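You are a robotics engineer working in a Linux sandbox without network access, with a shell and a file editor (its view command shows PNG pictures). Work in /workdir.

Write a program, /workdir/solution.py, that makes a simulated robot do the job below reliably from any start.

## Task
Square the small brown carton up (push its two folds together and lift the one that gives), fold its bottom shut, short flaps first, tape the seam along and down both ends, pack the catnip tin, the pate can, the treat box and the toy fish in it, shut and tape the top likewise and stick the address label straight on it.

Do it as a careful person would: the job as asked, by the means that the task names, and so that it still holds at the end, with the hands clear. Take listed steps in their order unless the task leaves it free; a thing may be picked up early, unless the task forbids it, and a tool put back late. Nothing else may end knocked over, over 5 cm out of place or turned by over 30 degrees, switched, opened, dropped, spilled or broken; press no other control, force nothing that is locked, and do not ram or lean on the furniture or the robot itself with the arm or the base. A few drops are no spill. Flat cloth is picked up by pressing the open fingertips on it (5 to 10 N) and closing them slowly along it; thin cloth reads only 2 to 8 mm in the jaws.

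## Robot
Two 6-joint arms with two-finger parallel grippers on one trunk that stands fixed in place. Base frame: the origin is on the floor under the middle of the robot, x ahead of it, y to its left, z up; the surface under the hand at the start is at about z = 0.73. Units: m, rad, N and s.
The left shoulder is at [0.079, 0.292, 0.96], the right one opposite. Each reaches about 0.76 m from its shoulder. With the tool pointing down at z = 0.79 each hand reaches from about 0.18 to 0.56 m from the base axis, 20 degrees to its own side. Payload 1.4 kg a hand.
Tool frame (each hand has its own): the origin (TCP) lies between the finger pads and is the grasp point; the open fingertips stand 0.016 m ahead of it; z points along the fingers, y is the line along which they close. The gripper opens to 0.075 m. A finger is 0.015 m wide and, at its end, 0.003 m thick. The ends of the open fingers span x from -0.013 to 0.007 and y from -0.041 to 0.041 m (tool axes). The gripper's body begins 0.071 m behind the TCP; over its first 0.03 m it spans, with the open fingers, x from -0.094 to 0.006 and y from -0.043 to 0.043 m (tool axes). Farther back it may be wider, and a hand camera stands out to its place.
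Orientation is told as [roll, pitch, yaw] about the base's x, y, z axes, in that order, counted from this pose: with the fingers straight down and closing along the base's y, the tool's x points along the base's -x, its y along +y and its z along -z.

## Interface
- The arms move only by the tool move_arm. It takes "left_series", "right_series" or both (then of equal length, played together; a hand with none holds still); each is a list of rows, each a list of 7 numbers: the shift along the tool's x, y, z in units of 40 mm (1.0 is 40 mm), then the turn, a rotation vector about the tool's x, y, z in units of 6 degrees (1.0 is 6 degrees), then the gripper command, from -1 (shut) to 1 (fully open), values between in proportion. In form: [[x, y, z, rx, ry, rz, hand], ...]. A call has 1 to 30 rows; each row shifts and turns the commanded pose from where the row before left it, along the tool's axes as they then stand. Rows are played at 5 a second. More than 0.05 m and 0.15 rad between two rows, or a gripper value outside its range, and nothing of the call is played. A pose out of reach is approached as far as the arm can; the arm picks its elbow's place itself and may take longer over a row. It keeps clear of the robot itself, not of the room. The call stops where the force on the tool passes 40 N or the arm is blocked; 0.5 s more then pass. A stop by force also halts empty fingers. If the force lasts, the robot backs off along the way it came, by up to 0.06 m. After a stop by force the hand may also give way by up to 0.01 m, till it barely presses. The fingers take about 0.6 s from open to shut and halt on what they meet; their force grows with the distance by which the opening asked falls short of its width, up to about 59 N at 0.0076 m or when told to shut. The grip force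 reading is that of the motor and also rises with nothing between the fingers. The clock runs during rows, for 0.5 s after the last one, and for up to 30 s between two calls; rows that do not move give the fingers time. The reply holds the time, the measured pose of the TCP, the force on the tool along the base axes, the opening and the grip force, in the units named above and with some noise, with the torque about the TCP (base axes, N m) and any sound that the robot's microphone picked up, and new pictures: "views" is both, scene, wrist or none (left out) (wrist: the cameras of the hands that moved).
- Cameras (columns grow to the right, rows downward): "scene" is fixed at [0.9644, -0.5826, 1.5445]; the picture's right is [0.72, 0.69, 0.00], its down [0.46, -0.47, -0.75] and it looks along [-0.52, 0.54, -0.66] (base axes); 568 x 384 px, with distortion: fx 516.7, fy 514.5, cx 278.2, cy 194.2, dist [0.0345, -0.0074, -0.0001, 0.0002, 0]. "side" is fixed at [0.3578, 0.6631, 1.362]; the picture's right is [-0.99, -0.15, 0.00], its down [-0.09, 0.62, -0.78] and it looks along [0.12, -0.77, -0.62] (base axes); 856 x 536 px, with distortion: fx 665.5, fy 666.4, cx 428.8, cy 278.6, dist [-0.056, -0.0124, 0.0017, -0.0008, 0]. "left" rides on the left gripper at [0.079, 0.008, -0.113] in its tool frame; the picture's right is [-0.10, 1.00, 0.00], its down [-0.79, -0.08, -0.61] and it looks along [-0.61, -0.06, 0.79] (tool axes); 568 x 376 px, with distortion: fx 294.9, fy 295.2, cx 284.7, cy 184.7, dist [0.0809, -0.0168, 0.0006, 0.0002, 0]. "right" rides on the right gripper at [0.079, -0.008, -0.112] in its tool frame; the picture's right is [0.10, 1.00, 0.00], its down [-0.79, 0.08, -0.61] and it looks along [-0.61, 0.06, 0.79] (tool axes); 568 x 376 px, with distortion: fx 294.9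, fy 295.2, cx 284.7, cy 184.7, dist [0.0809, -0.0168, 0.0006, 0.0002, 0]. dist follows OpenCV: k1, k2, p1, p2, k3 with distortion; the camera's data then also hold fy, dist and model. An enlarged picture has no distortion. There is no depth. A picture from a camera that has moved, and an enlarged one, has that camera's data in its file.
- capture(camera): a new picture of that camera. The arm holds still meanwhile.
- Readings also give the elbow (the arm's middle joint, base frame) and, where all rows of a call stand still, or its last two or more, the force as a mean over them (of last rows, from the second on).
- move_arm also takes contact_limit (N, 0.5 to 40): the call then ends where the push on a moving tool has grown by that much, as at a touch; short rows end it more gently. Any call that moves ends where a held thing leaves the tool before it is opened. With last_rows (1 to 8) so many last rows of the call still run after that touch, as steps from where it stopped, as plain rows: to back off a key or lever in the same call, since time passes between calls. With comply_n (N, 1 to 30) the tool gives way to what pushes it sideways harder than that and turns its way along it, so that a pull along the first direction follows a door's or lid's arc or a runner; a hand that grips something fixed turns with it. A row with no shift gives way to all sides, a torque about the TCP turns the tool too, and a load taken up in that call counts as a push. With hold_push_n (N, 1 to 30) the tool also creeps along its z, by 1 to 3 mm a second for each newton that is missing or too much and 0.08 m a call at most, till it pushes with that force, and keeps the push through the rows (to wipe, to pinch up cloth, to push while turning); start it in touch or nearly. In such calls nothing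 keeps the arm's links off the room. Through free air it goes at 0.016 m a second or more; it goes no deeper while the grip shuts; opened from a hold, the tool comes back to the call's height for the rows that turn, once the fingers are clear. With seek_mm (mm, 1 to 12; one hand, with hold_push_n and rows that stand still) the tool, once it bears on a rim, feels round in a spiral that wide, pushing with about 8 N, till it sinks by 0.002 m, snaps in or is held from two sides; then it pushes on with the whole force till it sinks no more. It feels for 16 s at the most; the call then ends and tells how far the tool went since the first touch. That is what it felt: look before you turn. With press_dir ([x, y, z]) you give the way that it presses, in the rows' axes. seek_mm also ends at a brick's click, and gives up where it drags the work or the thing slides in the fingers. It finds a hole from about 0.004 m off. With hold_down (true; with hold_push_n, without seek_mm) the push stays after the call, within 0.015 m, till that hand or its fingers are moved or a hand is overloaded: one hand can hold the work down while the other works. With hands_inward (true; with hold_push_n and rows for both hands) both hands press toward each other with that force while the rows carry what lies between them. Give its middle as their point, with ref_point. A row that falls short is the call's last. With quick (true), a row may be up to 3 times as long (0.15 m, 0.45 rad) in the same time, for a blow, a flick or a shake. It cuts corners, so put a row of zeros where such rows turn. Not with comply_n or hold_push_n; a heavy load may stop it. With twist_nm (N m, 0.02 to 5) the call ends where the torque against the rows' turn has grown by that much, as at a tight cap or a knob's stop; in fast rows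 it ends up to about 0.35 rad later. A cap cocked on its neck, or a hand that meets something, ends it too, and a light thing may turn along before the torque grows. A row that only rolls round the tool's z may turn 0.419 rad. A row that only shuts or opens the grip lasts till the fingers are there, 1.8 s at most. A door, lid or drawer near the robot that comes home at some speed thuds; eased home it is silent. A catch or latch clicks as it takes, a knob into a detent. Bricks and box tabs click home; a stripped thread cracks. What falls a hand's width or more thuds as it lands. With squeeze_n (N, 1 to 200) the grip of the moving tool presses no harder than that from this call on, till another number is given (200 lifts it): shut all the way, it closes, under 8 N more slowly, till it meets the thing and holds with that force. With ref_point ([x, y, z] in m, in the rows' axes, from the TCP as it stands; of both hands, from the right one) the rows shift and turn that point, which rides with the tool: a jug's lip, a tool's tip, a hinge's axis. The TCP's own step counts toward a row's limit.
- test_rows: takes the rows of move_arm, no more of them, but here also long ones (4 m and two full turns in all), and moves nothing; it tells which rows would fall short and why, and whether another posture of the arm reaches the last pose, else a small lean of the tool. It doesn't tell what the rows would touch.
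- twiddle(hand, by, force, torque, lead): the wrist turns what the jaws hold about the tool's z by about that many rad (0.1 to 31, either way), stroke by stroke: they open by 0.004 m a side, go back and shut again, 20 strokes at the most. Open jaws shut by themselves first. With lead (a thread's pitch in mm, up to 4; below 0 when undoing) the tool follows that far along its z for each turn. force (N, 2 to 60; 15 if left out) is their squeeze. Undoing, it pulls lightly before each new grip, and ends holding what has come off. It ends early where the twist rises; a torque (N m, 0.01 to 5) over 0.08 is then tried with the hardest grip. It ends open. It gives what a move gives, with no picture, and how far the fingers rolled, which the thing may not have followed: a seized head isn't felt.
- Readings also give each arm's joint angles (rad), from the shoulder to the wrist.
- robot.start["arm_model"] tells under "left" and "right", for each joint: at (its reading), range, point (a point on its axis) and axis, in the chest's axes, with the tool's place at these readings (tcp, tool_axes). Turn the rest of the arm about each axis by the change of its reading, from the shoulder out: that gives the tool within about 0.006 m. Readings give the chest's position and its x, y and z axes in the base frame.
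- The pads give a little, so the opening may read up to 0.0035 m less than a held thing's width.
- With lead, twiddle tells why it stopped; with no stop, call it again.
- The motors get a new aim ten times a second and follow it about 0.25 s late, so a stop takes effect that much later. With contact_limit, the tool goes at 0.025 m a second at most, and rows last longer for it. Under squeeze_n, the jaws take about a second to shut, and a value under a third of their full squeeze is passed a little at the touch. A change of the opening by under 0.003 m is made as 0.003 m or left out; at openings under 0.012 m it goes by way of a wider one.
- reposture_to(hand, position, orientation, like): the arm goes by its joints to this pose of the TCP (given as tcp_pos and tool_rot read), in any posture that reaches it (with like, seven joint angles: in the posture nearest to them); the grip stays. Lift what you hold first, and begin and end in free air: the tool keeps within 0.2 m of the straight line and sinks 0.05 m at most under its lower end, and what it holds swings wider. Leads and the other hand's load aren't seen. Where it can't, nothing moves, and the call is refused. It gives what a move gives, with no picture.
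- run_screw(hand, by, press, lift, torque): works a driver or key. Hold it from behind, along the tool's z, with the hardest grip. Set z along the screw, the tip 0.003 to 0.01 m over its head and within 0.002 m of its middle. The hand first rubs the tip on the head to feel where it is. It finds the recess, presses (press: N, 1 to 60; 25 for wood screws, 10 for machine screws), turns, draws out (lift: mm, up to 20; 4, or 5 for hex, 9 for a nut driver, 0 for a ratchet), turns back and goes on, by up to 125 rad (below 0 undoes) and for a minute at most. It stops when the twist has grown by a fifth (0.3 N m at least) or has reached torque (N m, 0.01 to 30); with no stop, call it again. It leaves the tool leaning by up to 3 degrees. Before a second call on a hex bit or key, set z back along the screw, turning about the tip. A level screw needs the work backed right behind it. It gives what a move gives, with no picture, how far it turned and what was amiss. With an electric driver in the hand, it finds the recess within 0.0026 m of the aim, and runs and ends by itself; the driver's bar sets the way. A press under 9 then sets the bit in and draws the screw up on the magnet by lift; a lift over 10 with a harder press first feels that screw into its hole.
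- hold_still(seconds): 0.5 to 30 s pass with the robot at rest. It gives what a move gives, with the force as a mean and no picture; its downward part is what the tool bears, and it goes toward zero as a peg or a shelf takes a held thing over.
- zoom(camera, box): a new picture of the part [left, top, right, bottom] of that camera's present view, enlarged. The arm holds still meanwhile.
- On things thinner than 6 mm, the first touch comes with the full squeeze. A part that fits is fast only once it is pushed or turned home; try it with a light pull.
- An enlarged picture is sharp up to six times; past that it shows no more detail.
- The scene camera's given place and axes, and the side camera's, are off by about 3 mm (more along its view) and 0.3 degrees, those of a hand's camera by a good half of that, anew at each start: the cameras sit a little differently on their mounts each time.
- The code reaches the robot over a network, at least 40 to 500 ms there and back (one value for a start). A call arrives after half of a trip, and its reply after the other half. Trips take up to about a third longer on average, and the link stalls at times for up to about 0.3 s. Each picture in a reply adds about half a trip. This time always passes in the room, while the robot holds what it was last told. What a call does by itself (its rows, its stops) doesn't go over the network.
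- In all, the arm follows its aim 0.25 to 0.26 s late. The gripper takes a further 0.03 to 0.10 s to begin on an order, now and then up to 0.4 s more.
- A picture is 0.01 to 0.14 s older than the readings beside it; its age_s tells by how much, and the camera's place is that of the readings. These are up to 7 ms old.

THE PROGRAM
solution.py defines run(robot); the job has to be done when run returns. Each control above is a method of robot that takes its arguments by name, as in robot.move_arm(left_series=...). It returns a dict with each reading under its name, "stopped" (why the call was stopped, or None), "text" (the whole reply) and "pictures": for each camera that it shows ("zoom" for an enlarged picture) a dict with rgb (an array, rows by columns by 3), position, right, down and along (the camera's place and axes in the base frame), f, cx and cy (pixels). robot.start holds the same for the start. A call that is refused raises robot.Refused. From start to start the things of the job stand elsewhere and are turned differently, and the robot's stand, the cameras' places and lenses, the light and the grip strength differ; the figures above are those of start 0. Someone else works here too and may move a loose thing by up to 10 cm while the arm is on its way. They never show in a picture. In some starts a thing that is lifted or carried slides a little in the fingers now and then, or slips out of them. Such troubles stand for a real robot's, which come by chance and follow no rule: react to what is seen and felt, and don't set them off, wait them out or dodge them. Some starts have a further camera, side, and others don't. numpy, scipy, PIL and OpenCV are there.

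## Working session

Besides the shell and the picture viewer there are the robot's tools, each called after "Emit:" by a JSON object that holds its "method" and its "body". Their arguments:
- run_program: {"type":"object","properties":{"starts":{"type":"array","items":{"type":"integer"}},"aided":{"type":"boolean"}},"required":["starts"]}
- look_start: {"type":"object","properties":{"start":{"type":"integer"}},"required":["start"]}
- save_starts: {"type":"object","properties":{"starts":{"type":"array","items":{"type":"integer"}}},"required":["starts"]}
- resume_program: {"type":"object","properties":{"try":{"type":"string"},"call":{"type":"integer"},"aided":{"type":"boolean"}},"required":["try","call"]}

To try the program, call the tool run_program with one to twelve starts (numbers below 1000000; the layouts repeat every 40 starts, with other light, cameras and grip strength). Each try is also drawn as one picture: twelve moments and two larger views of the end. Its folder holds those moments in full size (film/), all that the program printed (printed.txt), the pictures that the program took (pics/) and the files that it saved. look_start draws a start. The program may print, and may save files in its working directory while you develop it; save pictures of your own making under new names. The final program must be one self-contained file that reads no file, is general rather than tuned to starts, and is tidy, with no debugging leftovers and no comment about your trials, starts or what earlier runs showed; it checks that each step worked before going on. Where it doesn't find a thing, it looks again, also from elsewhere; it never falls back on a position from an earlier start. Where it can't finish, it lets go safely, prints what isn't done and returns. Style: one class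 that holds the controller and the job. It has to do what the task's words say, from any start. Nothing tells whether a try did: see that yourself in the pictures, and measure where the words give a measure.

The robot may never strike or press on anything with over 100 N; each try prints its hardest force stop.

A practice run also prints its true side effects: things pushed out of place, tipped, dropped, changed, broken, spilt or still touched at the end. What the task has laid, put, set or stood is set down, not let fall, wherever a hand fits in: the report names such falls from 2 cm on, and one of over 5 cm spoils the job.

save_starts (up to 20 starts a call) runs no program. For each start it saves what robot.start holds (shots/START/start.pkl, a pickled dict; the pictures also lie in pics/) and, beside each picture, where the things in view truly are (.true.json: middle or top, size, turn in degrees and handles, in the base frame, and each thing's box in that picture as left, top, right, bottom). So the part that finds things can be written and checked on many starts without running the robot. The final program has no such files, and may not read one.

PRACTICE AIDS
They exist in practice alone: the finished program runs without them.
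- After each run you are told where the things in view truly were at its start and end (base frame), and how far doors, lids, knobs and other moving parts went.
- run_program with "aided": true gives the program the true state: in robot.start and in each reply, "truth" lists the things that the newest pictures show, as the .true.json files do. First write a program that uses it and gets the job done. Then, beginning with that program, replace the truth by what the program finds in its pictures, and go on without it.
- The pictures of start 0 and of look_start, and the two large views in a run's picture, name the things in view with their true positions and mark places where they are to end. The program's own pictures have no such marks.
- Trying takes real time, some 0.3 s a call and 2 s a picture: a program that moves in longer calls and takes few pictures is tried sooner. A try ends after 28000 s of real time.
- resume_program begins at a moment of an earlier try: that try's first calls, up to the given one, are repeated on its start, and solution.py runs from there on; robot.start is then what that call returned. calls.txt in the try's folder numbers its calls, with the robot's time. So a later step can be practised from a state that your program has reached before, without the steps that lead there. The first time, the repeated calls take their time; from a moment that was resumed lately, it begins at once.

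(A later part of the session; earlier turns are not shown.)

Emit:
{"method": "run_program", "body": {"starts": [6,8,15,22,26], "aided": true}}

```text
start 6: the program ran to its end; ended at 292 s after 130 calls; force stops 0; side effects: none; picture: runs/062_start6/film.png
truly, at the start (base frame, m): small brown carton middle [0.488, 0.245, 0.734], turned -74.0 degrees; catnip tin middle [0.493, -0.072, 0.75], turned -105.0 degrees; small brown carton inside top [0.445, 0.232, 0.81], turned -74.0 degrees; pate can middle [0.446, -0.17, 0.747], turned 119.0 degrees; treat box middle [0.574, -0.106, 0.748], turned -1.0 degrees; toy fish middle [0.556, -0.197, 0.743], turned 142.0 degrees; address label middle [0.67, -0.085, 0.807], turned -76.0 degrees; small brown carton left bottom flap middle [0.398, 0.25, 0.74], turned to 0.0 degrees (shut 90.0, open 0.0); small brown carton front bottom flap middle [0.403, 0.22, 0.734], turned to 0.0 degrees (shut 90.0, open 0.0); small brown carton left wall middle [0.48, 0.274, 0.74], turned to 2.0 degrees (shut 90.0, open 0.0); small brown carton back bottom flap middle [0.444, 0.076, 0.743], turned to 0.0 degrees (shut 90.0, open 0.0); small brown carton right bottom flap middle [0.456, 0.048, 0.736], turned to -0.0 degrees (shut 90.0, open 0.0); small brown carton back wall middle [0.529, 0.1, 0.743], turned to 178.0 degrees (shut 90.0, open 0.0); small brown carton left top flap middle [0.562, 0.297, 0.74], turned to 0.0 degrees (shut 90.0, open 0.0); small brown carton front top flap middle [0.574, 0.269, 0.734], turned to 0.0 degrees (shut 90.0, open 0.0); small brown carton right wall middle [0.537, 0.071, 0.736], turned to 2.0 degrees (shut 90.0, open 0.0)
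truly, at the end (base frame, m): small brown carton middle [0.488, 0.245, 0.734], turned -74.0 degrees; catnip tin middle [0.435, -0.37, 0.748], turned -105.0 degrees; small brown carton inside top [0.445, 0.232, 0.81], turned -74.0 degrees; pate can middle [0.434, -0.464, 0.745], turned 118.0 degrees; treat box middle [0.524, -0.462, 0.746], turned -2.0 degrees; toy fish middle [0.435, -0.577, 0.741], turned 82.0 degrees; address label middle [0.67, -0.085, 0.807], turned -76.0 degrees
truly, parts that move: small brown carton left bottom flap turns from 90 (shut) to 0 (open) degrees: 0 at the start, 0 to 0 on the way, 0 at the end; small brown carton front bottom flap turns from 90 (shut) to 0 (open) degrees: 0 at the start, 0 to 0 on the way, 0 at the end; small brown carton left wall turns from 90 (shut) to 0 (open) degrees: 2 at the start, 2 to 2 on the way, 2 at the end; small brown carton back bottom flap turns from 90 (shut) to 0 (open) degrees: 0 at the start, 0 to 0 on the way, 0 at the end; small brown carton right bottom flap turns from 90 (shut) to 0 (open) degrees: -0 at the start, -0 to -0 on the way, -0 at the end; small brown carton back wall turns from 90 (shut) to 0 (open) degrees: 178 at the start, 178 to 178 on the way, 178 at the end; small brown carton left top flap turns from 90 (shut) to 0 (open) degrees: 0 at the start, 0 to 0 on the way, 0 at the end; small brown carton front top flap turns from 90 (shut) to 0 (open) degrees: 0 at the start, 0 to 0 on the way, 0 at the end

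start 8: the program ran to its end; ended at 218 s after 111 calls; force stops 0; side effects: none; picture: runs/062_start8/film.png
truly, at the start (base frame, m): small brown carton middle [0.447, 0.085, 0.734], turned -76.0 degrees; catnip tin middle [0.478, -0.223, 0.75], turned -92.0 degrees; small brown carton inside top [0.404, 0.073, 0.81], turned -76.0 degrees; pate can middle [0.352, -0.28, 0.747], turned -25.0 degrees; treat box middle [0.719, -0.037, 0.748], turned -165.0 degrees; toy fish middle [0.551, -0.28, 0.743], turned 120.0 degrees; address label middle [0.644, -0.272, 0.807], turned -98.0 degrees; small brown carton back bottom flap middle [0.399, -0.083, 0.743], turned to 0.0 degrees (shut 90.0, open 0.0); small brown carton left bottom flap middle [0.357, 0.093, 0.74], turned to 0.0 degrees (shut 90.0, open 0.0); small brown carton front bottom flap middle [0.361, 0.062, 0.734], turned to 0.0 degrees (shut 90.0, open 0.0); small brown carton back wall middle [0.485, -0.061, 0.743], turned to 178.0 degrees (shut 90.0, open 0.0); small brown carton left wall middle [0.44, 0.114, 0.74], turned to 2.0 degrees (shut 90.0, open 0.0); small brown carton back top flap middle [0.571, -0.039, 0.743], turned to 0.0 degrees (shut 90.0, open 0.0); small brown carton left top flap middle [0.522, 0.135, 0.74], turned to 0.0 degrees (shut 90.0, open 0.0); small brown carton front top flap middle [0.533, 0.107, 0.734], turned to 0.0 degrees (shut 90.0, open 0.0); label feeder middle [0.669, -0.276, 0.769], turned -98.0 degrees
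truly, at the end (base frame, m): small brown carton middle [0.447, 0.085, 0.734], turned -76.0 degrees; catnip tin middle [0.385, -0.366, 0.748], turned -94.0 degrees; small brown carton inside top [0.404, 0.073, 0.81], turned -76.0 degrees; pate can middle [0.381, -0.458, 0.745], turned -26.0 degrees; treat box middle [0.719, -0.036, 0.748], turned -165.0 degrees; toy fish middle [0.42, -0.543, 0.741], turned -170.0 degrees; address label middle [0.644, -0.272, 0.807], turned -98.0 degrees; small brown carton back top flap middle [0.571, -0.039, 0.743], turned to 0.0 degrees (shut 90.0, open 0.0); small brown carton back wall middle [0.485, -0.061, 0.743], turned to 178.0 degrees (shut 90.0, open 0.0); label feeder middle [0.669, -0.276, 0.769], turned -98.0 degrees; small brown carton front top flap middle [0.533, 0.107, 0.734], turned to 0.0 degrees (shut 90.0, open 0.0); small brown carton left top flap middle [0.522, 0.135, 0.74], turned to 0.0 degrees (shut 90.0, open 0.0); small brown carton back bottom flap middle [0.399, -0.083, 0.743], turned to 0.0 degrees (shut 90.0, open 0.0); carton leaflet middle [0.899, 0.072, 0.865], turned -80.0 degrees; small brown carton left wall middle [0.44, 0.114, 0.74], turned to 2.0 degrees (shut 90.0, open 0.0); small brown carton front bottom flap middle [0.361, 0.062, 0.734], turned to 0.0 degrees (shut 90.0, open 0.0)
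truly, parts that move: small brown carton back bottom flap turns from 90 (shut) to 0 (open) degrees: 0 at the start, 0 to 0 on the way, 0 at the end; small brown carton left bottom flap turns from 90 (shut) to 0 (open) degrees: 0 at the start, 0 to 0 on the way, 0 at the end; small brown carton front bottom flap turns from 90 (shut) to 0 (open) degrees: 0 at the start, 0 to 0 on the way, 0 at the end; small brown carton back wall turns from 90 (shut) to 0 (open) degrees: 178 at the start, 178 to 178 on the way, 178 at the end; small brown carton left wall turns from 90 (shut) to 0 (open) degrees: 2 at the start, 2 to 2 on the way, 2 at the end; small brown carton back top flap turns from 90 (shut) to 0 (open) degrees: 0 at the start, 0 to 0 on the way, 0 at the end; small brown carton left top flap turns from 90 (shut) to 0 (open) degrees: 0 at the start, 0 to 0 on the way, 0 at the end; small brown carton front top flap turns from 90 (shut) to 0 (open) degrees: 0 at the start, 0 to 0 on the way, 0 at the end

start 15: the program ran to its end; ended at 228 s after 107 calls; force stops 0; side effects: none; picture: runs/062_start15/film.png
truly, at the start (base frame, m): small brown carton middle [0.438, 0.264, 0.734], turned 172.0 degrees; catnip tin middle [0.25, -0.158, 0.75], turned 12.0 degrees; small brown carton inside top [0.444, 0.309, 0.81], turned 172.0 degrees; pate can middle [0.434, 0.088, 0.747], turned 86.0 degrees; treat box middle [0.351, -0.162, 0.748], turned 148.0 degrees; toy fish middle [0.236, -0.017, 0.743], turned -99.0 degrees; address label middle [0.49, -0.09, 0.807], turned -90.0 degrees; small brown carton back wall middle [0.289, 0.285, 0.743], turned to 178.0 degrees (shut 90.0, open 0.0); small brown carton back top flap middle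 [0.277, 0.197, 0.743], turned to 0.0 degrees (shut 90.0, open 0.0); small brown carton right top flap middle [0.248, 0.205, 0.736], turned to -0.0 degrees (shut 90.0, open 0.0); small brown carton back bottom flap middle [0.302, 0.373, 0.743], turned to 0.0 degrees (shut 90.0, open 0.0); label feeder middle [0.516, -0.09, 0.769], turned -90.0 degrees; small brown carton front top flap middle [0.426, 0.176, 0.734], turned to 0.0 degrees (shut 90.0, open 0.0); small brown carton left wall middle [0.468, 0.26, 0.74], turned to 2.0 degrees (shut 90.0, open 0.0); small brown carton left top flap middle [0.456, 0.176, 0.74], turned to 0.0 degrees (shut 90.0, open 0.0); small brown carton front bottom flap middle [0.45, 0.352, 0.734], turned to 0.0 degrees (shut 90.0, open 0.0)
truly, at the end (base frame, m): small brown carton middle [0.438, 0.264, 0.734], turned 172.0 degrees; catnip tin middle [0.355, -0.457, 0.748], turned 12.0 degrees; small brown carton inside top [0.444, 0.309, 0.81], turned 172.0 degrees; treat box middle [0.354, -0.364, 0.746], turned 88.0 degrees; toy fish middle [0.265, -0.448, 0.741], turned -102.0 degrees; address label middle [0.49, -0.09, 0.807], turned -90.0 degrees
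truly, parts that move: small brown carton back wall turns from 90 (shut) to 0 (open) degrees: 178 at the start, 178 to 178 on the way, 178 at the end; small brown carton back top flap turns from 90 (shut) to 0 (open) degrees: 0 at the start, 0 to 0 on the way, 0 at the end; small brown carton right top flap turns from 90 (shut) to 0 (open) degrees: -0 at the start, -0 to -0 on the way, -0 at the end; small brown carton back bottom flap turns from 90 (shut) to 0 (open) degrees: 0 at the start, 0 to 0 on the way, 0 at the end; small brown carton front top flap turns from 90 (shut) to 0 (open) degrees: 0 at the start, 0 to 0 on the way, 0 at the end; small brown carton left wall turns from 90 (shut) to 0 (open) degrees: 2 at the start, 2 to 2 on the way, 2 at the end; small brown carton left top flap turns from 90 (shut) to 0 (open) degrees: 0 at the start, 0 to 0 on the way, 0 at the end; small brown carton front bottom flap turns from 90 (shut) to 0 (open) degrees: 0 at the start, 0 to 0 on the way, 0 at the end

start 22: the program ran to its end; ended at 228 s after 110 calls; force stops 0; side effects: none; picture: runs/062_start22/film.png
truly, at the start (base frame, m): small brown carton middle [0.367, 0.069, 0.734], turned -100.0 degrees; catnip tin middle [0.253, -0.225, 0.75], turned -23.0 degrees; small brown carton inside top [0.323, 0.077, 0.81], turned -100.0 degrees; pate can middle [0.333, -0.253, 0.747], turned -15.0 degrees; treat box middle [0.52, -0.175, 0.748], turned 89.0 degrees; toy fish middle [0.433, -0.327, 0.743], turned 84.0 degrees; address label middle [0.528, -0.309, 0.807], turned -77.0 degrees; small brown carton left bottom flap middle [0.288, 0.113, 0.74], turned to 0.0 degrees (shut 90.0, open 0.0); small brown carton left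 wall middle [0.372, 0.099, 0.74], turned to 2.0 degrees (shut 90.0, open 0.0); small brown carton front bottom flap middle [0.279, 0.084, 0.734], turned to 0.0 degrees (shut 90.0, open 0.0); small brown carton left top flap middle [0.456, 0.085, 0.74], turned to 0.0 degrees (shut 90.0, open 0.0); small brown carton front top flap middle [0.455, 0.054, 0.734], turned to 0.0 degrees (shut 90.0, open 0.0); small brown carton back bottom flap middle [0.254, -0.064, 0.743], turned to 0.0 degrees (shut 90.0, open 0.0); small brown carton back wall middle [0.342, -0.079, 0.743], turned to 178.0 degrees (shut 90.0, open 0.0); small brown carton back top flap middle [0.43, -0.094, 0.743], turned to 0.0 degrees (shut 90.0, open 0.0); red tape gun middle [0.409, 0.28, 0.761], turned 0.0 degrees
truly, at the end (base frame, m): small brown carton middle [0.367, 0.069, 0.734], turned -100.0 degrees; catnip tin middle [0.343, -0.451, 0.748], turned -23.0 degrees; small brown carton inside top [0.323, 0.077, 0.81], turned -100.0 degrees; pate can middle [0.434, -0.454, 0.745], turned -15.0 degrees; treat box middle [0.466, -0.576, 0.746], turned 117.0 degrees; toy fish middle [0.348, -0.537, 0.741], turned 0.0 degrees; address label middle [0.528, -0.309, 0.807], turned -77.0 degrees
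truly, parts that move: small brown carton left bottom flap turns from 90 (shut) to 0 (open) degrees: 0 at the start, 0 to 0 on the way, 0 at the end; small brown carton left wall turns from 90 (shut) to 0 (open) degrees: 2 at the start, 2 to 2 on the way, 2 at the end; small brown carton front bottom flap turns from 90 (shut) to 0 (open) degrees: 0 at the start, 0 to 0 on the way, 0 at the end; small brown carton left top flap turns from 90 (shut) to 0 (open) degrees: 0 at the start, 0 to 0 on the way, 0 at the end; small brown carton front top flap turns from 90 (shut) to 0 (open) degrees: 0 at the start, 0 to 0 on the way, 0 at the end; small brown carton back bottom flap turns from 90 (shut) to 0 (open) degrees: 0 at the start, 0 to 0 on the way, 0 at the end; small brown carton back wall turns from 90 (shut) to 0 (open) degrees: 178 at the start, 178 to 178 on the way, 178 at the end; small brown carton back top flap turns from 90 (shut) to 0 (open) degrees: 0 at the start, 0 to 0 on the way, 0 at the end

start 26: the program ran to its end; ended at 418 s after 178 calls; force stops 0; side effects: none; picture: runs/062_start26/film.png
truly, at the start (base frame, m): small brown carton middle [0.328, 0.279, 0.734], turned -104.0 degrees; catnip tin middle [0.25, -0.118, 0.75], turned 22.0 degrees; small brown carton inside top [0.285, 0.29, 0.81], turned -104.0 degrees; pate can middle [0.337, -0.131, 0.747], turned -180.0 degrees; treat box middle [0.306, -0.028, 0.748], turned 82.0 degrees; toy fish middle [0.44, -0.181, 0.743], turned -172.0 degrees; address label middle [0.448, -0.07, 0.807], turned -99.0 degrees; small brown carton left wall middle [0.336, 0.308, 0.74], turned to 2.0 degrees (shut 90.0, open 0.0); small brown carton left bottom flap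 middle [0.253, 0.329, 0.74], turned to 0.0 degrees (shut 90.0, open 0.0); small brown carton front bottom flap middle [0.242, 0.301, 0.734], turned to 0.0 degrees (shut 90.0, open 0.0); small brown carton left top flap middle [0.418, 0.288, 0.74], turned to 0.0 degrees (shut 90.0, open 0.0); small brown carton front top flap middle [0.415, 0.258, 0.734], turned to 0.0 degrees (shut 90.0, open 0.0); small brown carton right wall middle [0.285, 0.104, 0.736], turned to 2.0 degrees (shut 90.0, open 0.0); small brown carton right top flap middle [0.367, 0.084, 0.736], turned to -0.0 degrees (shut 90.0, open 0.0); small brown carton back wall middle [0.292, 0.134, 0.743], turned to 178.0 degrees (shut 90.0, open 0.0); small brown carton back top flap middle [0.378, 0.112, 0.743], turned to 0.0 degrees (shut 90.0, open 0.0)
truly, at the end (base frame, m): small brown carton middle [0.328, 0.279, 0.734], turned -104.0 degrees; catnip tin middle [0.354, -0.458, 0.748], turned 18.0 degrees; small brown carton inside top [0.285, 0.29, 0.81], turned -104.0 degrees; pate can middle [0.264, -0.42, 0.745], turned -91.0 degrees; treat box middle [0.384, -0.37, 0.746], turned 82.0 degrees; toy fish middle [0.439, -0.181, 0.743], turned -172.0 degrees; address label middle [0.448, -0.07, 0.807], turned -99.0 degrees; label feeder middle [0.474, -0.074, 0.769], turned -99.0 degrees
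truly, parts that move: small brown carton left wall turns from 90 (shut) to 0 (open) degrees: 2 at the start, 2 to 2 on the way, 2 at the end; small brown carton left bottom flap turns from 90 (shut) to 0 (open) degrees: 0 at the start, 0 to 0 on the way, 0 at the end; small brown carton front bottom flap turns from 90 (shut) to 0 (open) degrees: 0 at the start, 0 to 0 on the way, 0 at the end; small brown carton left top flap turns from 90 (shut) to 0 (open) degrees: 0 at the start, 0 to 0 on the way, 0 at the end; small brown carton front top flap turns from 90 (shut) to 0 (open) degrees: 0 at the start, 0 to 0 on the way, 0 at the end; small brown carton right wall turns from 90 (shut) to 0 (open) degrees: 2 at the start, 2 to 2 on the way, 2 at the end; small brown carton right top flap turns from 90 (shut) to 0 (open) degrees: -0 at the start, -0 to -0 on the way, -0 at the end; small brown carton back wall turns from 90 (shut) to 0 (open) degrees: 178 at the start, 178 to 178 on the way, 178 at the end
```

```bash
cd /workdir; ls runs | tail -8; for d in runs/062_start*; do echo "== $d"; ls $d; grep -n -E "FAIL|TROUBLE|BAD|DONE|Traceback|Error" $d/notes.txt $d/printed.txt | head -10; done
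```

```text
059_start40
060_start40
061_start40
062_start15
062_start22
062_start26
062_start6
062_start8
== runs/062_start15
calls.txt
ck_1.pkl
ck_2.pkl
data.pkl
film
film.png
log.pkl
notes.txt
pics
printed.txt
s0105_end_scene.jpg
s0107_end_side.jpg
solution.py
runs/062_start15/notes.txt:14:[44 115s] DONE survey real 202 cpu 43
runs/062_start15/notes.txt:27:[98 215s] DONE clear_mat real 323 cpu 44
runs/062_start15/notes.txt:29:[103 226s] FAIL line 3560, in scipy < line 2306, in carton_truth < line 2343, in check_carton < line 2365, in see_carton < line 2194, in achieve < line 1632, in square_up < line 2408, in experiment < line 2290, in run ValueError: Cannot align zero length primary vectors
== runs/062_start22
calls.txt
ck_1.pkl
ck_2.pkl
data.pkl
film
film.png
log.pkl
notes.txt
pics
printed.txt
s0108_end_scene.jpg
s0110_end_side.jpg
solution.py
runs/062_start22/notes.txt:13:[43 114s] DONE survey real 206 cpu 44
runs/062_start22/notes.txt:27:[101 216s] DONE clear_mat real 336 cpu 46
runs/062_start22/notes.txt:29:[106 226s] FAIL line 3560, in scipy < line 2306, in carton_truth < line 2343, in check_carton < line 2365, in see_carton < line 2194, in achieve < line 1632, in square_up < line 2408, in experiment < line 2290, in run ValueError: Cannot align zero length primary vectors
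== runs/062_start26
calls.txt
ck_1.pkl
data.pkl
film
film.png
log.pkl
notes.txt
pics
printed.txt
s0098_trouble_side.jpg
s0114_trouble_side.jpg
s0130_trouble_side.jpg
s0145_trouble_side.jpg
s0159_trouble_side.jpg
s0173_trouble_side.jpg
s0177_end_scene.jpg
s0178_end_side.jpg
solution.py
runs/062_start26/notes.txt:14:[44 117s] DONE survey real 203 cpu 40
runs/062_start26/notes.txt:30:[96 216s] TROUBLE the toy fish is not in the hand check_hold < pick_up < set_aside < achieve
runs/062_start26/notes.txt:38:[113 259s] TROUBLE the toy fish is not in the hand check_hold < pick_up < set_aside < achieve
runs/062_start26/notes.txt:46:[129 298s] TROUBLE the toy fish is not in the hand check_hold < pick_up < set_aside < achieve
runs/062_start26/notes.txt:54:[144 337s] TROUBLE the toy fish is not in the hand check_hold < pick_up < set_aside < achieve
runs/062_start26/notes.txt:62:[158 375s] TROUBLE the toy fish is not in the hand check_hold < pick_up < set_aside < achieve
runs/062_start26/notes.txt:71:[172 410s] TROUBLE the toy fish is not in the hand check_hold < pick_up < set_aside < achieve
runs/062_start26/notes.txt:74:[175 417s] FAIL line 128, in require < line 2202, in achieve < line 1382, in clear_mat < line 2408, in experiment < line 2290, in run <run_path>.Trouble: the toy fish is not in the hand
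== runs/062_start6
calls.txt
ck_1.pkl
ck_2.pkl
data.pkl
film
film.png
log.pkl
notes.txt
pics
printed.txt
s0098_trouble_side.jpg
s0107_trouble_side.jpg
s0129_end_scene.jpg
s0130_end_side.jpg
solution.py
runs/062_start6/notes.txt:14:[44 126s] DONE survey real 190 cpu 39
runs/062_start6/notes.txt:29:[96 224s] TROUBLE the treat box is not in the hand check_hold < send < send < move < pick_up < set_aside < achieve
runs/062_start6/notes.txt:37:[106 249s] TROUBLE the treat box is not where it was require < pick_up < set_aside < achieve
runs/062_start6/notes.txt:42:[122 278s] DONE clear_mat real 358 cpu 45
runs/062_start6/notes.txt:44:[127 290s] FAIL line 3560, in scipy < line 2306, in carton_truth < line 2343, in check_carton < line 2365, in see_carton < line 2194, in achieve < line 1632, in square_up < line 2408, in experiment < line 2290, in run ValueError: Cannot align zero length primary vectors
== runs/062_start8
calls.txt
ck_1.pkl
data.pkl
film
film.png
log.pkl
notes.txt
pics
printed.txt
s0109_end_scene.jpg
s0111_end_side.jpg
solution.py
runs/062_start8/notes.txt:13:[43 108s] DONE survey real 191 cpu 42
runs/062_start8/notes.txt:53:[107 217s] FAIL line 128, in require < line 2202, in achieve < line 1382, in clear_mat < line 2408, in experiment < line 2290, in run <run_path>.Trouble: repeated tries had no effect
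```

```bash
cd /workdir; wc -l src/* dev/*.py; cat dev/f1.py; cat dev/devlib.py
```

```text
   119 src/00_head.py
   289 src/10_geometry.py
    68 src/15_bodies.py
   102 src/20_pictures.py
   215 src/25_matching.py
   163 src/50_control.py
   113 src/55_planning.py
    74 src/60_looking.py
   107 src/65_seeing.py
   194 src/70_goods.py
   507 src/75_carton.py
   132 src/80_tape.py
    86 src/85_label.py
    33 src/90_job.py
    19 dev/a1.py
    18 dev/a2.py
    24 dev/a3.py
    26 dev/a4.py
    32 dev/a5.py
    29 dev/a6.py
    24 dev/a7.py
    11 dev/a8.py
     6 dev/a9.py
    43 dev/design.py
   177 dev/devlib.py
    19 dev/draw.py
    37 dev/e1.py
     9 dev/e10.py
    20 dev/e11.py
    13 dev/e12.py
    15 dev/e13.py
    14 dev/e14.py
    15 dev/e15.py
     6 dev/e16.py
    15 dev/e17.py
    11 dev/e18.py
    13 dev/e19.py
    47 dev/e1b.py
    38 dev/e2.py
    11 dev/e20.py
     8 dev/e21.py
    21 dev/e22.py
     7 dev/e23.py
     8 dev/e24.py
    19 dev/e25.py
    16 dev/e26.py
    23 dev/e3.py
    24 dev/e4.py
    35 dev/e5.py
    23 dev/e6.py
    22 dev/e7.py
    13 dev/e8.py
    18 dev/e9.py
    12 dev/f1.py
    12 dev/g1.py
    11 dev/ov.py
    19 dev/search1.py
    14 dev/search2.py
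    30 dev/search3.py
    43 dev/search4.py
    30 dev/search5.py
    29 dev/search6.py
    26 dev/search7.py
    17 dev/search8.py
   156 dev/steps.py
    15 dev/t1.py
  3545 total
STEPS='survey clear_mat square_up stand_up fold_short_flaps turn_gun fold_long_flaps tape_end turn_over pack fold_short_flaps fold_long_flaps tape_end gun_back stick_label'.split()
Dev.gun_back=lambda s:(s.lay_gun(s.gun_home),s.park(LEFT))
def experiment(s):
    import time; t0=time.time()
    s.watch=(); s.step=getattr(s,'step',0)
    while s.step<min(len(STEPS),LAST):
        n=STEPS[s.step]
        if n=='turn_over': s.end='top'; s.carton_seen=False
        if MOCK: print(n)
        getattr(s,n)(); s.step+=1; s.mark('%d'%s.step); s.note('DONE',n,'real %.0f cpu %.0f'%(time.time()-t0,time.process_time()))
    s.watch=('address label','','red tape gun'); s.snap('done',s.things[CARTON][:3,3],.4)
LAST=99


import pickle, base64, zlib, traceback
np.set_printoptions(precision=3, suppress=True, linewidth=220)
import os; MOCK=os.getcwd().startswith('/tmp/mock')
PATIENCE=3
DATA=[]; QUIET=False
class Tap:
    """Counts calls, logs them, keeps the newest truth."""
    def __init__(s, robot): s.r=robot; s.start=robot.start; s.Refused=robot.Refused; s.n=0; s.truth={}; s.log=[]; s.owner=None; s.t=0
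    def __getattr__(s, name):
        def f(**k):
            r=getattr(s.r,name)(**k); s.n+=1; s.t=r.get('time',s.t)
            if r.get('pictures'):
                for t in r.get('truth') or []: s.truth[t['name']]=dict(t,call=s.n)
            o=s.owner
            if 'time' in r: s.log.append(dict(n=s.n,r={a:b for a,b in r.items() if a not in('pictures','truth')},cmd=dict(o.command),goal=dict(o.goal),drift=dict(o.drift),moved=[h for h in HANDS if h+'_series' in k]))
            odd=[l for l in r.get('text','').split('\n') if not l.startswith(('time','stops so far','left_','right_','chest','left joints allow','right joints allow','heard: rip')) and 'of its own' not in l and l.strip()]
            if odd and name!='capture': o.note('TEXT',' | '.join(odd)[:400])
            return r
        return f
class Dev(Packer):
    def __init__(s, robot):
        s.out=open('notes.txt','w'); tap=Tap(robot); tap.owner=s
        if STATE:
            s.__dict__.update(pickle.loads(zlib.decompress(base64.b64decode(STATE)))); s.robot=tap; tap.n=s.calls; s.reply=s.reply if MOCK else robot.start
        else: Packer.__init__(s,tap)
    def note(s,*a):
        a=[[round(float(y),2) if isinstance(y,float) else y for y in x] if isinstance(x,(list,tuple)) else x for x in a]
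        print('[%d %.0fs]'%(s.robot.n,s.robot.t),*[round(float(x),4) if isinstance(x,float) else x for x in a],file=s.out,flush=True)
        if MOCK and a and isinstance(a[0],str) and a[0] in('near','RANGE','pick','travel','TROUBLE'): print(' ',s.robot.n,*a)
    def mark(s,name):
        s.reply=s.robot.hold_still(seconds=0.5); s.calls=s.robot.n
        d={k:v for k,v in s.__dict__.items() if k not in('robot','out')}; d['lens']={h:{k:v for k,v in p.items() if k not in('rgb','layers')} for h,p in s.lens.items()}
        pickle.dump(d,open('ck_%s.pkl'%name,'wb'))
    def w(s,*p): return vec(*p)+s.off
    def record(s,kind,arg,pics):
        meta=[dict({k:v for k,v in p.items() if k not in('rgb','layers')},hidden=cv2.imencode('.png',p['hidden'].astype(np.uint8))[1]) for p in pics]
        DATA.append(dict(kind=kind,arg=arg,pics=meta,n=s.robot.n,state=pickle.loads(pickle.dumps({k:getattr(s,k,None) for k in('things','shear','flaps','carried','front','side','end','step','mount')})),here={h:s.here(h) for h in HANDS}))
    def snap(s,name,at=None,size=0.5,cams=('scene','side')):
        cams=[c for c in (cams if len(cams)>1 else ('side','scene')) if c in s.robot.start['pictures']][:len(cams)]
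        for c in cams:
            if at is None: p=s.robot.capture(camera=c)['pictures'][c]
            else:
                if not hasattr(s,'fixed'): s.fixed={}
                if c not in s.fixed:
                    p=s.robot.capture(camera=c)['pictures'][c]; s.fixed[c]=dict(p,pose=stated_pose(p),rgb=None,shape=p['rgb'].shape)
                p=s.fixed[c]; u,v=project(p,vec(*at)); H,W=p['shape'][:2]; r=min(W/2,p['f']*size/2/np.linalg.norm(p['pose'][:3,3]-at))
                u=np.clip(u,r,W-r); v=np.clip(v,r*H/W,H-r*H/W)
                p=s.robot.zoom(camera=c,box=[int(u-r),int(v-r*H/W),int(u+r),int(v+r*H/W)])['pictures']['zoom']
            cv2.imwrite('s%04d_%s_%s.jpg'%(s.robot.n,name,c),p['rgb'][:,:,::-1])
        s.tell(name,len(cams))
    def tell(s,name,back=2):
        T={k:t for k,t in s.robot.truth.items() if t['call']>s.robot.n-back}; o=[]
        for k,t in sorted(T.items()):
            k=k.replace('small brown carton','').strip()
            if 'now' in t: o.append('%s=%.0f'%(''.join(x[0] for x in k.split()[:2]),t['now']))
            elif k in getattr(s,'watch',('','red tape gun')) or k not in('','red tape gun','inside','catnip tin','pate can','treat box','toy fish','address label','label feeder'): o.append('%s%s y%s t%s'%(k,t.get('centre'),t.get('yaw'),t.get('tilt')))
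        s.note('SNAP',name,' '.join(o))
    def jaws(s,h): return .05 if MOCK else Packer.jaws(s,h)
    def roll(s,*a): return Packer.roll(s,*a)+'rip'*MOCK
    def here(s,h): return s.aim(h) if MOCK else Packer.here(s,h)
    def troubled(s,c):
        s.note('TROUBLE',c,' < '.join(x.split()[-1] for x in re.findall(r'line \d+, in \w+',traceback.format_exc())[::-1])); s.snap('trouble',(.45,.05,.85),.8,('scene',))
        s.troubles=getattr(s,'troubles',0)+('not where it was' not in c and 'not in the hand' not in c)
        if s.troubles>=PATIENCE: raise KeyError('too much trouble')
    def send(s,tracks,*a,**o):
        W={}
        for h in tracks:
            q=min(tracks[h],key=joint_margin)
            if joint_margin(q)<0: s.note('RANGE',h,q.round(2))
        if MOCK and hasattr(s,'solids'):
            for i in range(len(next(iter(tracks.values())))):
                A={h:s.balls(h,tracks[h][i] if h in tracks else None) for h in HANDS}
                W['arms']=min(W.get('arms',1),gap_between(*A.values()))
                for h in tracks:
                    for k,b in s.solids.items():
                        if k!='carton': W[h+' '+k]=min(W.get(h+' '+k,1),ball_gaps(A[h][12:HAND_BALLS] if k=='table' or k in GRIPPED or s.label_hold else A[h],stacked(b)).min())
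            W={k:round(v*1000) for k,v in W.items() if v<.001}
            if W: s.note('near',W)
        Packer.send(s,tracks,*a,**o)
    def keep(s,name,p): pickle.dump(p,open('p_%s.pkl'%name,'wb')); return p
    def err(s,name,*hands):
        for h in hands:
            A,B=s.here(h),s.aim(h); s.note(name,h,'tip',apply(A,TIP*Z),'err mm',((apply(A,TIP*Z)-apply(B,TIP*Z))*1000).round(1),'deg',np.degrees(rotvec(A[:3,:3]@B[:3,:3].T)).round(1),'F',s.reply[h+'_contact_force'],'open',s.reply[h+'_opening'])
def run(robot):
    s=Truthful(robot)
    try: experiment(s)
    except Exception:
        s.note('FAIL',' < '.join(re.findall(r'line \d+, in \w+',traceback.format_exc())[::-1]),traceback.format_exc().strip().split('\n')[-1]); s.err('end',*HANDS); s.snap('end',(.45,.05,.85),.8)
        if MOCK: print(traceback.format_exc()[-900:])
    pickle.dump(s.robot.log,open('log.pkl','wb')); pickle.dump(DATA,open('data.pkl','wb'))
def truths(s,since,key=None):
    get=lambda:{k.replace('small brown carton','').strip():t for k,t in s.robot.truth.items() if t['call']>since}
    if (key not in get()) if key else sum(k.endswith(('flap','wall')) for k in get())<4: s.robot.capture(camera='scene')
    return get()
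def carton_truth(s,T):
    th=[t['now'] if k!='back wall' else 180-t['now'] for k,t in T.items() if k.endswith('wall')]; th=np.radians(th[0] if th else 90); c,n,t=np.cos(th),np.sin(th),.00175
    W=dict(front=vec(0,0,0),left=vec(.105-.075*c+t*n,.075*n+t*(1+c),0),right=vec(-.105-.075*c-t*n,.075*n+t*(1-c),0),back=vec(-.15*c,.15*n+2*t,0)); m=sum(W.values())/4; P=[];Q=[]
    for k,e in T.items():
        a=(k or 'front wall').split()
        if a[-1]=='wall': P.append(W[a[0]]-m); Q.append(e['centre'])
        if a[-1]=='flap': P.append(W[a[0]]-m+Z*(1 if a[1]=='top' else -1)*(.0507 if a[0] in('front','back') else .047)); Q.append(e['pivot'])
    P,Q=np.array(P),np.array(Q); R=Rotation.align_vectors(Q-Q.mean(0),P-P.mean(0))[0].as_matrix()
    K=pose(s.w(*(Q.mean(0)-R@P.mean(0))),R); A={k.replace('small brown carton ',''):t for k,t in s.robot.truth.items()}
    F=np.radians([[A.get('%s %s flap'%(a,e),{}).get('now',0) for a in ('front','left','back','right')] for e in ('top','bottom')])
    if s.end=='bottom': K,F=K@pose(R=rot(np.pi*Y)),F[::-1,[0,3,2,1]]
    else: th=np.pi-th; F[1]=np.pi/2
    old=s.things.get(CARTON,pose(R=np.stack([-Y,Z,-X],1)))
    if (K[2,1]<0 if th<.3 else np.trace(K[:3,:2].T@old[:3,:2])<0): K,F=K@level(0,0,0,np.pi),np.roll(F,2,axis=1)
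    return K,th,F
def thing_truth(s,name,t):
    yaw=np.radians(t['yaw'])
    if name==GUN: return level(*s.w(*t['handles'][0]),yaw)
    if name==FEEDER: return level(*s.w(*t['centre']),yaw+np.pi/2)@inverse(ON_FEEDER)
    old=yaw_of(s.things[name]) if name in s.things else 0
    return level(*s.w(*t['centre'][:2],t['foot_top_z'][0]),old if name in ROUND else yaw if name==FISH else old+wrap(yaw+np.pi/2-old,np.pi))
KEY={GUN:'red tape gun',FEEDER:LABEL}
class Truthful(Dev):
    """perception drives; in aided runs it is compared with the truth and overruled where it is far off"""
    def attempt(s,f,*a):
        n=s.robot.n
        if MOCK: return None
        if 'truth' not in s.robot.start: return f(s,*a) and None
        try: f(s,*a)
        except Trouble as e: s.note('BAD',str(e))
        return n
    def check(s,name,n):
        if n is None: return
        k=KEY.get(name,name); T=truths(s,n,k)
        if k not in T: return s.note('no truth',name)
        G=thing_truth(s,name,T[k]); P=s.things.get(name,np.eye(4)); d,a=apart(G,P); bad=d>.006 or a>.1
        for r in DATA:
            if r['n']>n: r.setdefault('truth',{}).setdefault(name,G)
        if bad or d>.003 or a>.04: s.note('BAD' if bad else 'off',name,((P-G)[:3,3]*1000).round(),round(np.degrees(a),1),'tilt',T[k]['tilt'])
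        if bad:
            s.remember(name,G)
            if name==FEEDER: s.remember(LABEL,G@ON_FEEDER)
    def check_carton(s,n):
        if n is None: return
        K,th,F=carton_truth(s,truths(s,n)); P=s.things.get(CARTON,np.eye(4)); d,a=apart(K,P); e=max(d/.006,a/.05,abs(th-s.shear)/.09,abs(F-s.flaps)[0].max()/.14*(K[2,2]>.5))
        for r in DATA:
            if r['n']>n: r.setdefault('truth',{}).setdefault(CARTON,(K,th,F))
        if e>.5: s.note('BAD' if e>1 else 'off','carton',K[:3,3],'yaw %.0f up %.2f shear %.0f'%(np.degrees(yaw_of(K)),K[2,2],np.degrees(th)),np.degrees(F).round().astype(int).ravel())
        if e>1: s.shear,s.flaps=th,F; s.remember(CARTON,K)
        s.carton_seen=True
    def survey(s):
        s.end='bottom'; s.off=np.zeros(3)
        if MOCK:
            s.turn_joints(left=PARKED,right=PARKED*MIRROR[RIGHT]); s.opening={h:0. for h in HANDS}; s.lens={h:s.look(h) for h in HANDS}; n=0; L=s.robot.start['layout']; s.front,s.side=L['front'],L['side']; s.remember(CARD,L['card']); s.solids['table']=[(pose((s.front+.415,s.side-.725,MAT-.02)),vec(.44,.735,.02))]
        else: n=s.attempt(Dev.survey)
        if n is None: return
        if not MOCK: s.off=np.median([s.things[k][:3,3]-s.robot.truth[k]['centre'] for k in SIZE if k in s.things],0)*(1,1,0); s.note('offset',s.off,s.grid_shift)
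        for name in (FEEDER,GUN,*SIZE): s.check(name,n)
        s.gun_home=s.things[GUN]; s.check_carton(n)
    def see(s,name,hand): s.check(name,s.attempt(Dev.see,name,hand))
    def find(s,name,near):
        if not hasattr(s,'gun_home'): return Dev.find(s,name,near)
        s.check(name,s.attempt(Dev.find,name,near))
    def see_carton(s):
        if not s.carton_seen:
            if MOCK: s.park(*[h for h in HANDS if h not in s.carried])
            s.check_carton(s.attempt(Dev.see_carton))
        s.carton_seen=True; return True
    def see_gun_in_hand(s):
        G=s.carried[LEFT][1]; n=s.attempt(Dev.see_gun_in_hand)
        if n is None: return
        t=truths(s,n,'red tape gun')['red tape gun']; a,b=apply(G@inverse(s.here(LEFT)),[s.w(*t['handles'][0]),s.w(*t['centre'])]); ang=-np.arctan2((b-a)[2],(b-a)[0])
        M=pose(a*[1,0,1],rot(ang*Y)); P=G@inverse(s.carried[LEFT][1]); DATA[-1]['truth']=pose(a,rot(ang*Y))
        s.note('grip true',round(np.degrees(ang),1),(a*1000).round(),'seen',np.degrees(rotvec(P[:3,:3])[1]).round(1),(P[:3,3]*1000).round())
        if np.linalg.norm(apply(M,ROLLER)-apply(P,ROLLER))>.006: s.carried[LEFT]=GUN,inverse(M)@G
    def see_tape(s):
        if not MOCK: s.record('tape',None,s.views())
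        return True
    def see_label(s):
        if not MOCK: s.record('label',None,s.views())
        return s.things[LABEL][2,3]>.82
```

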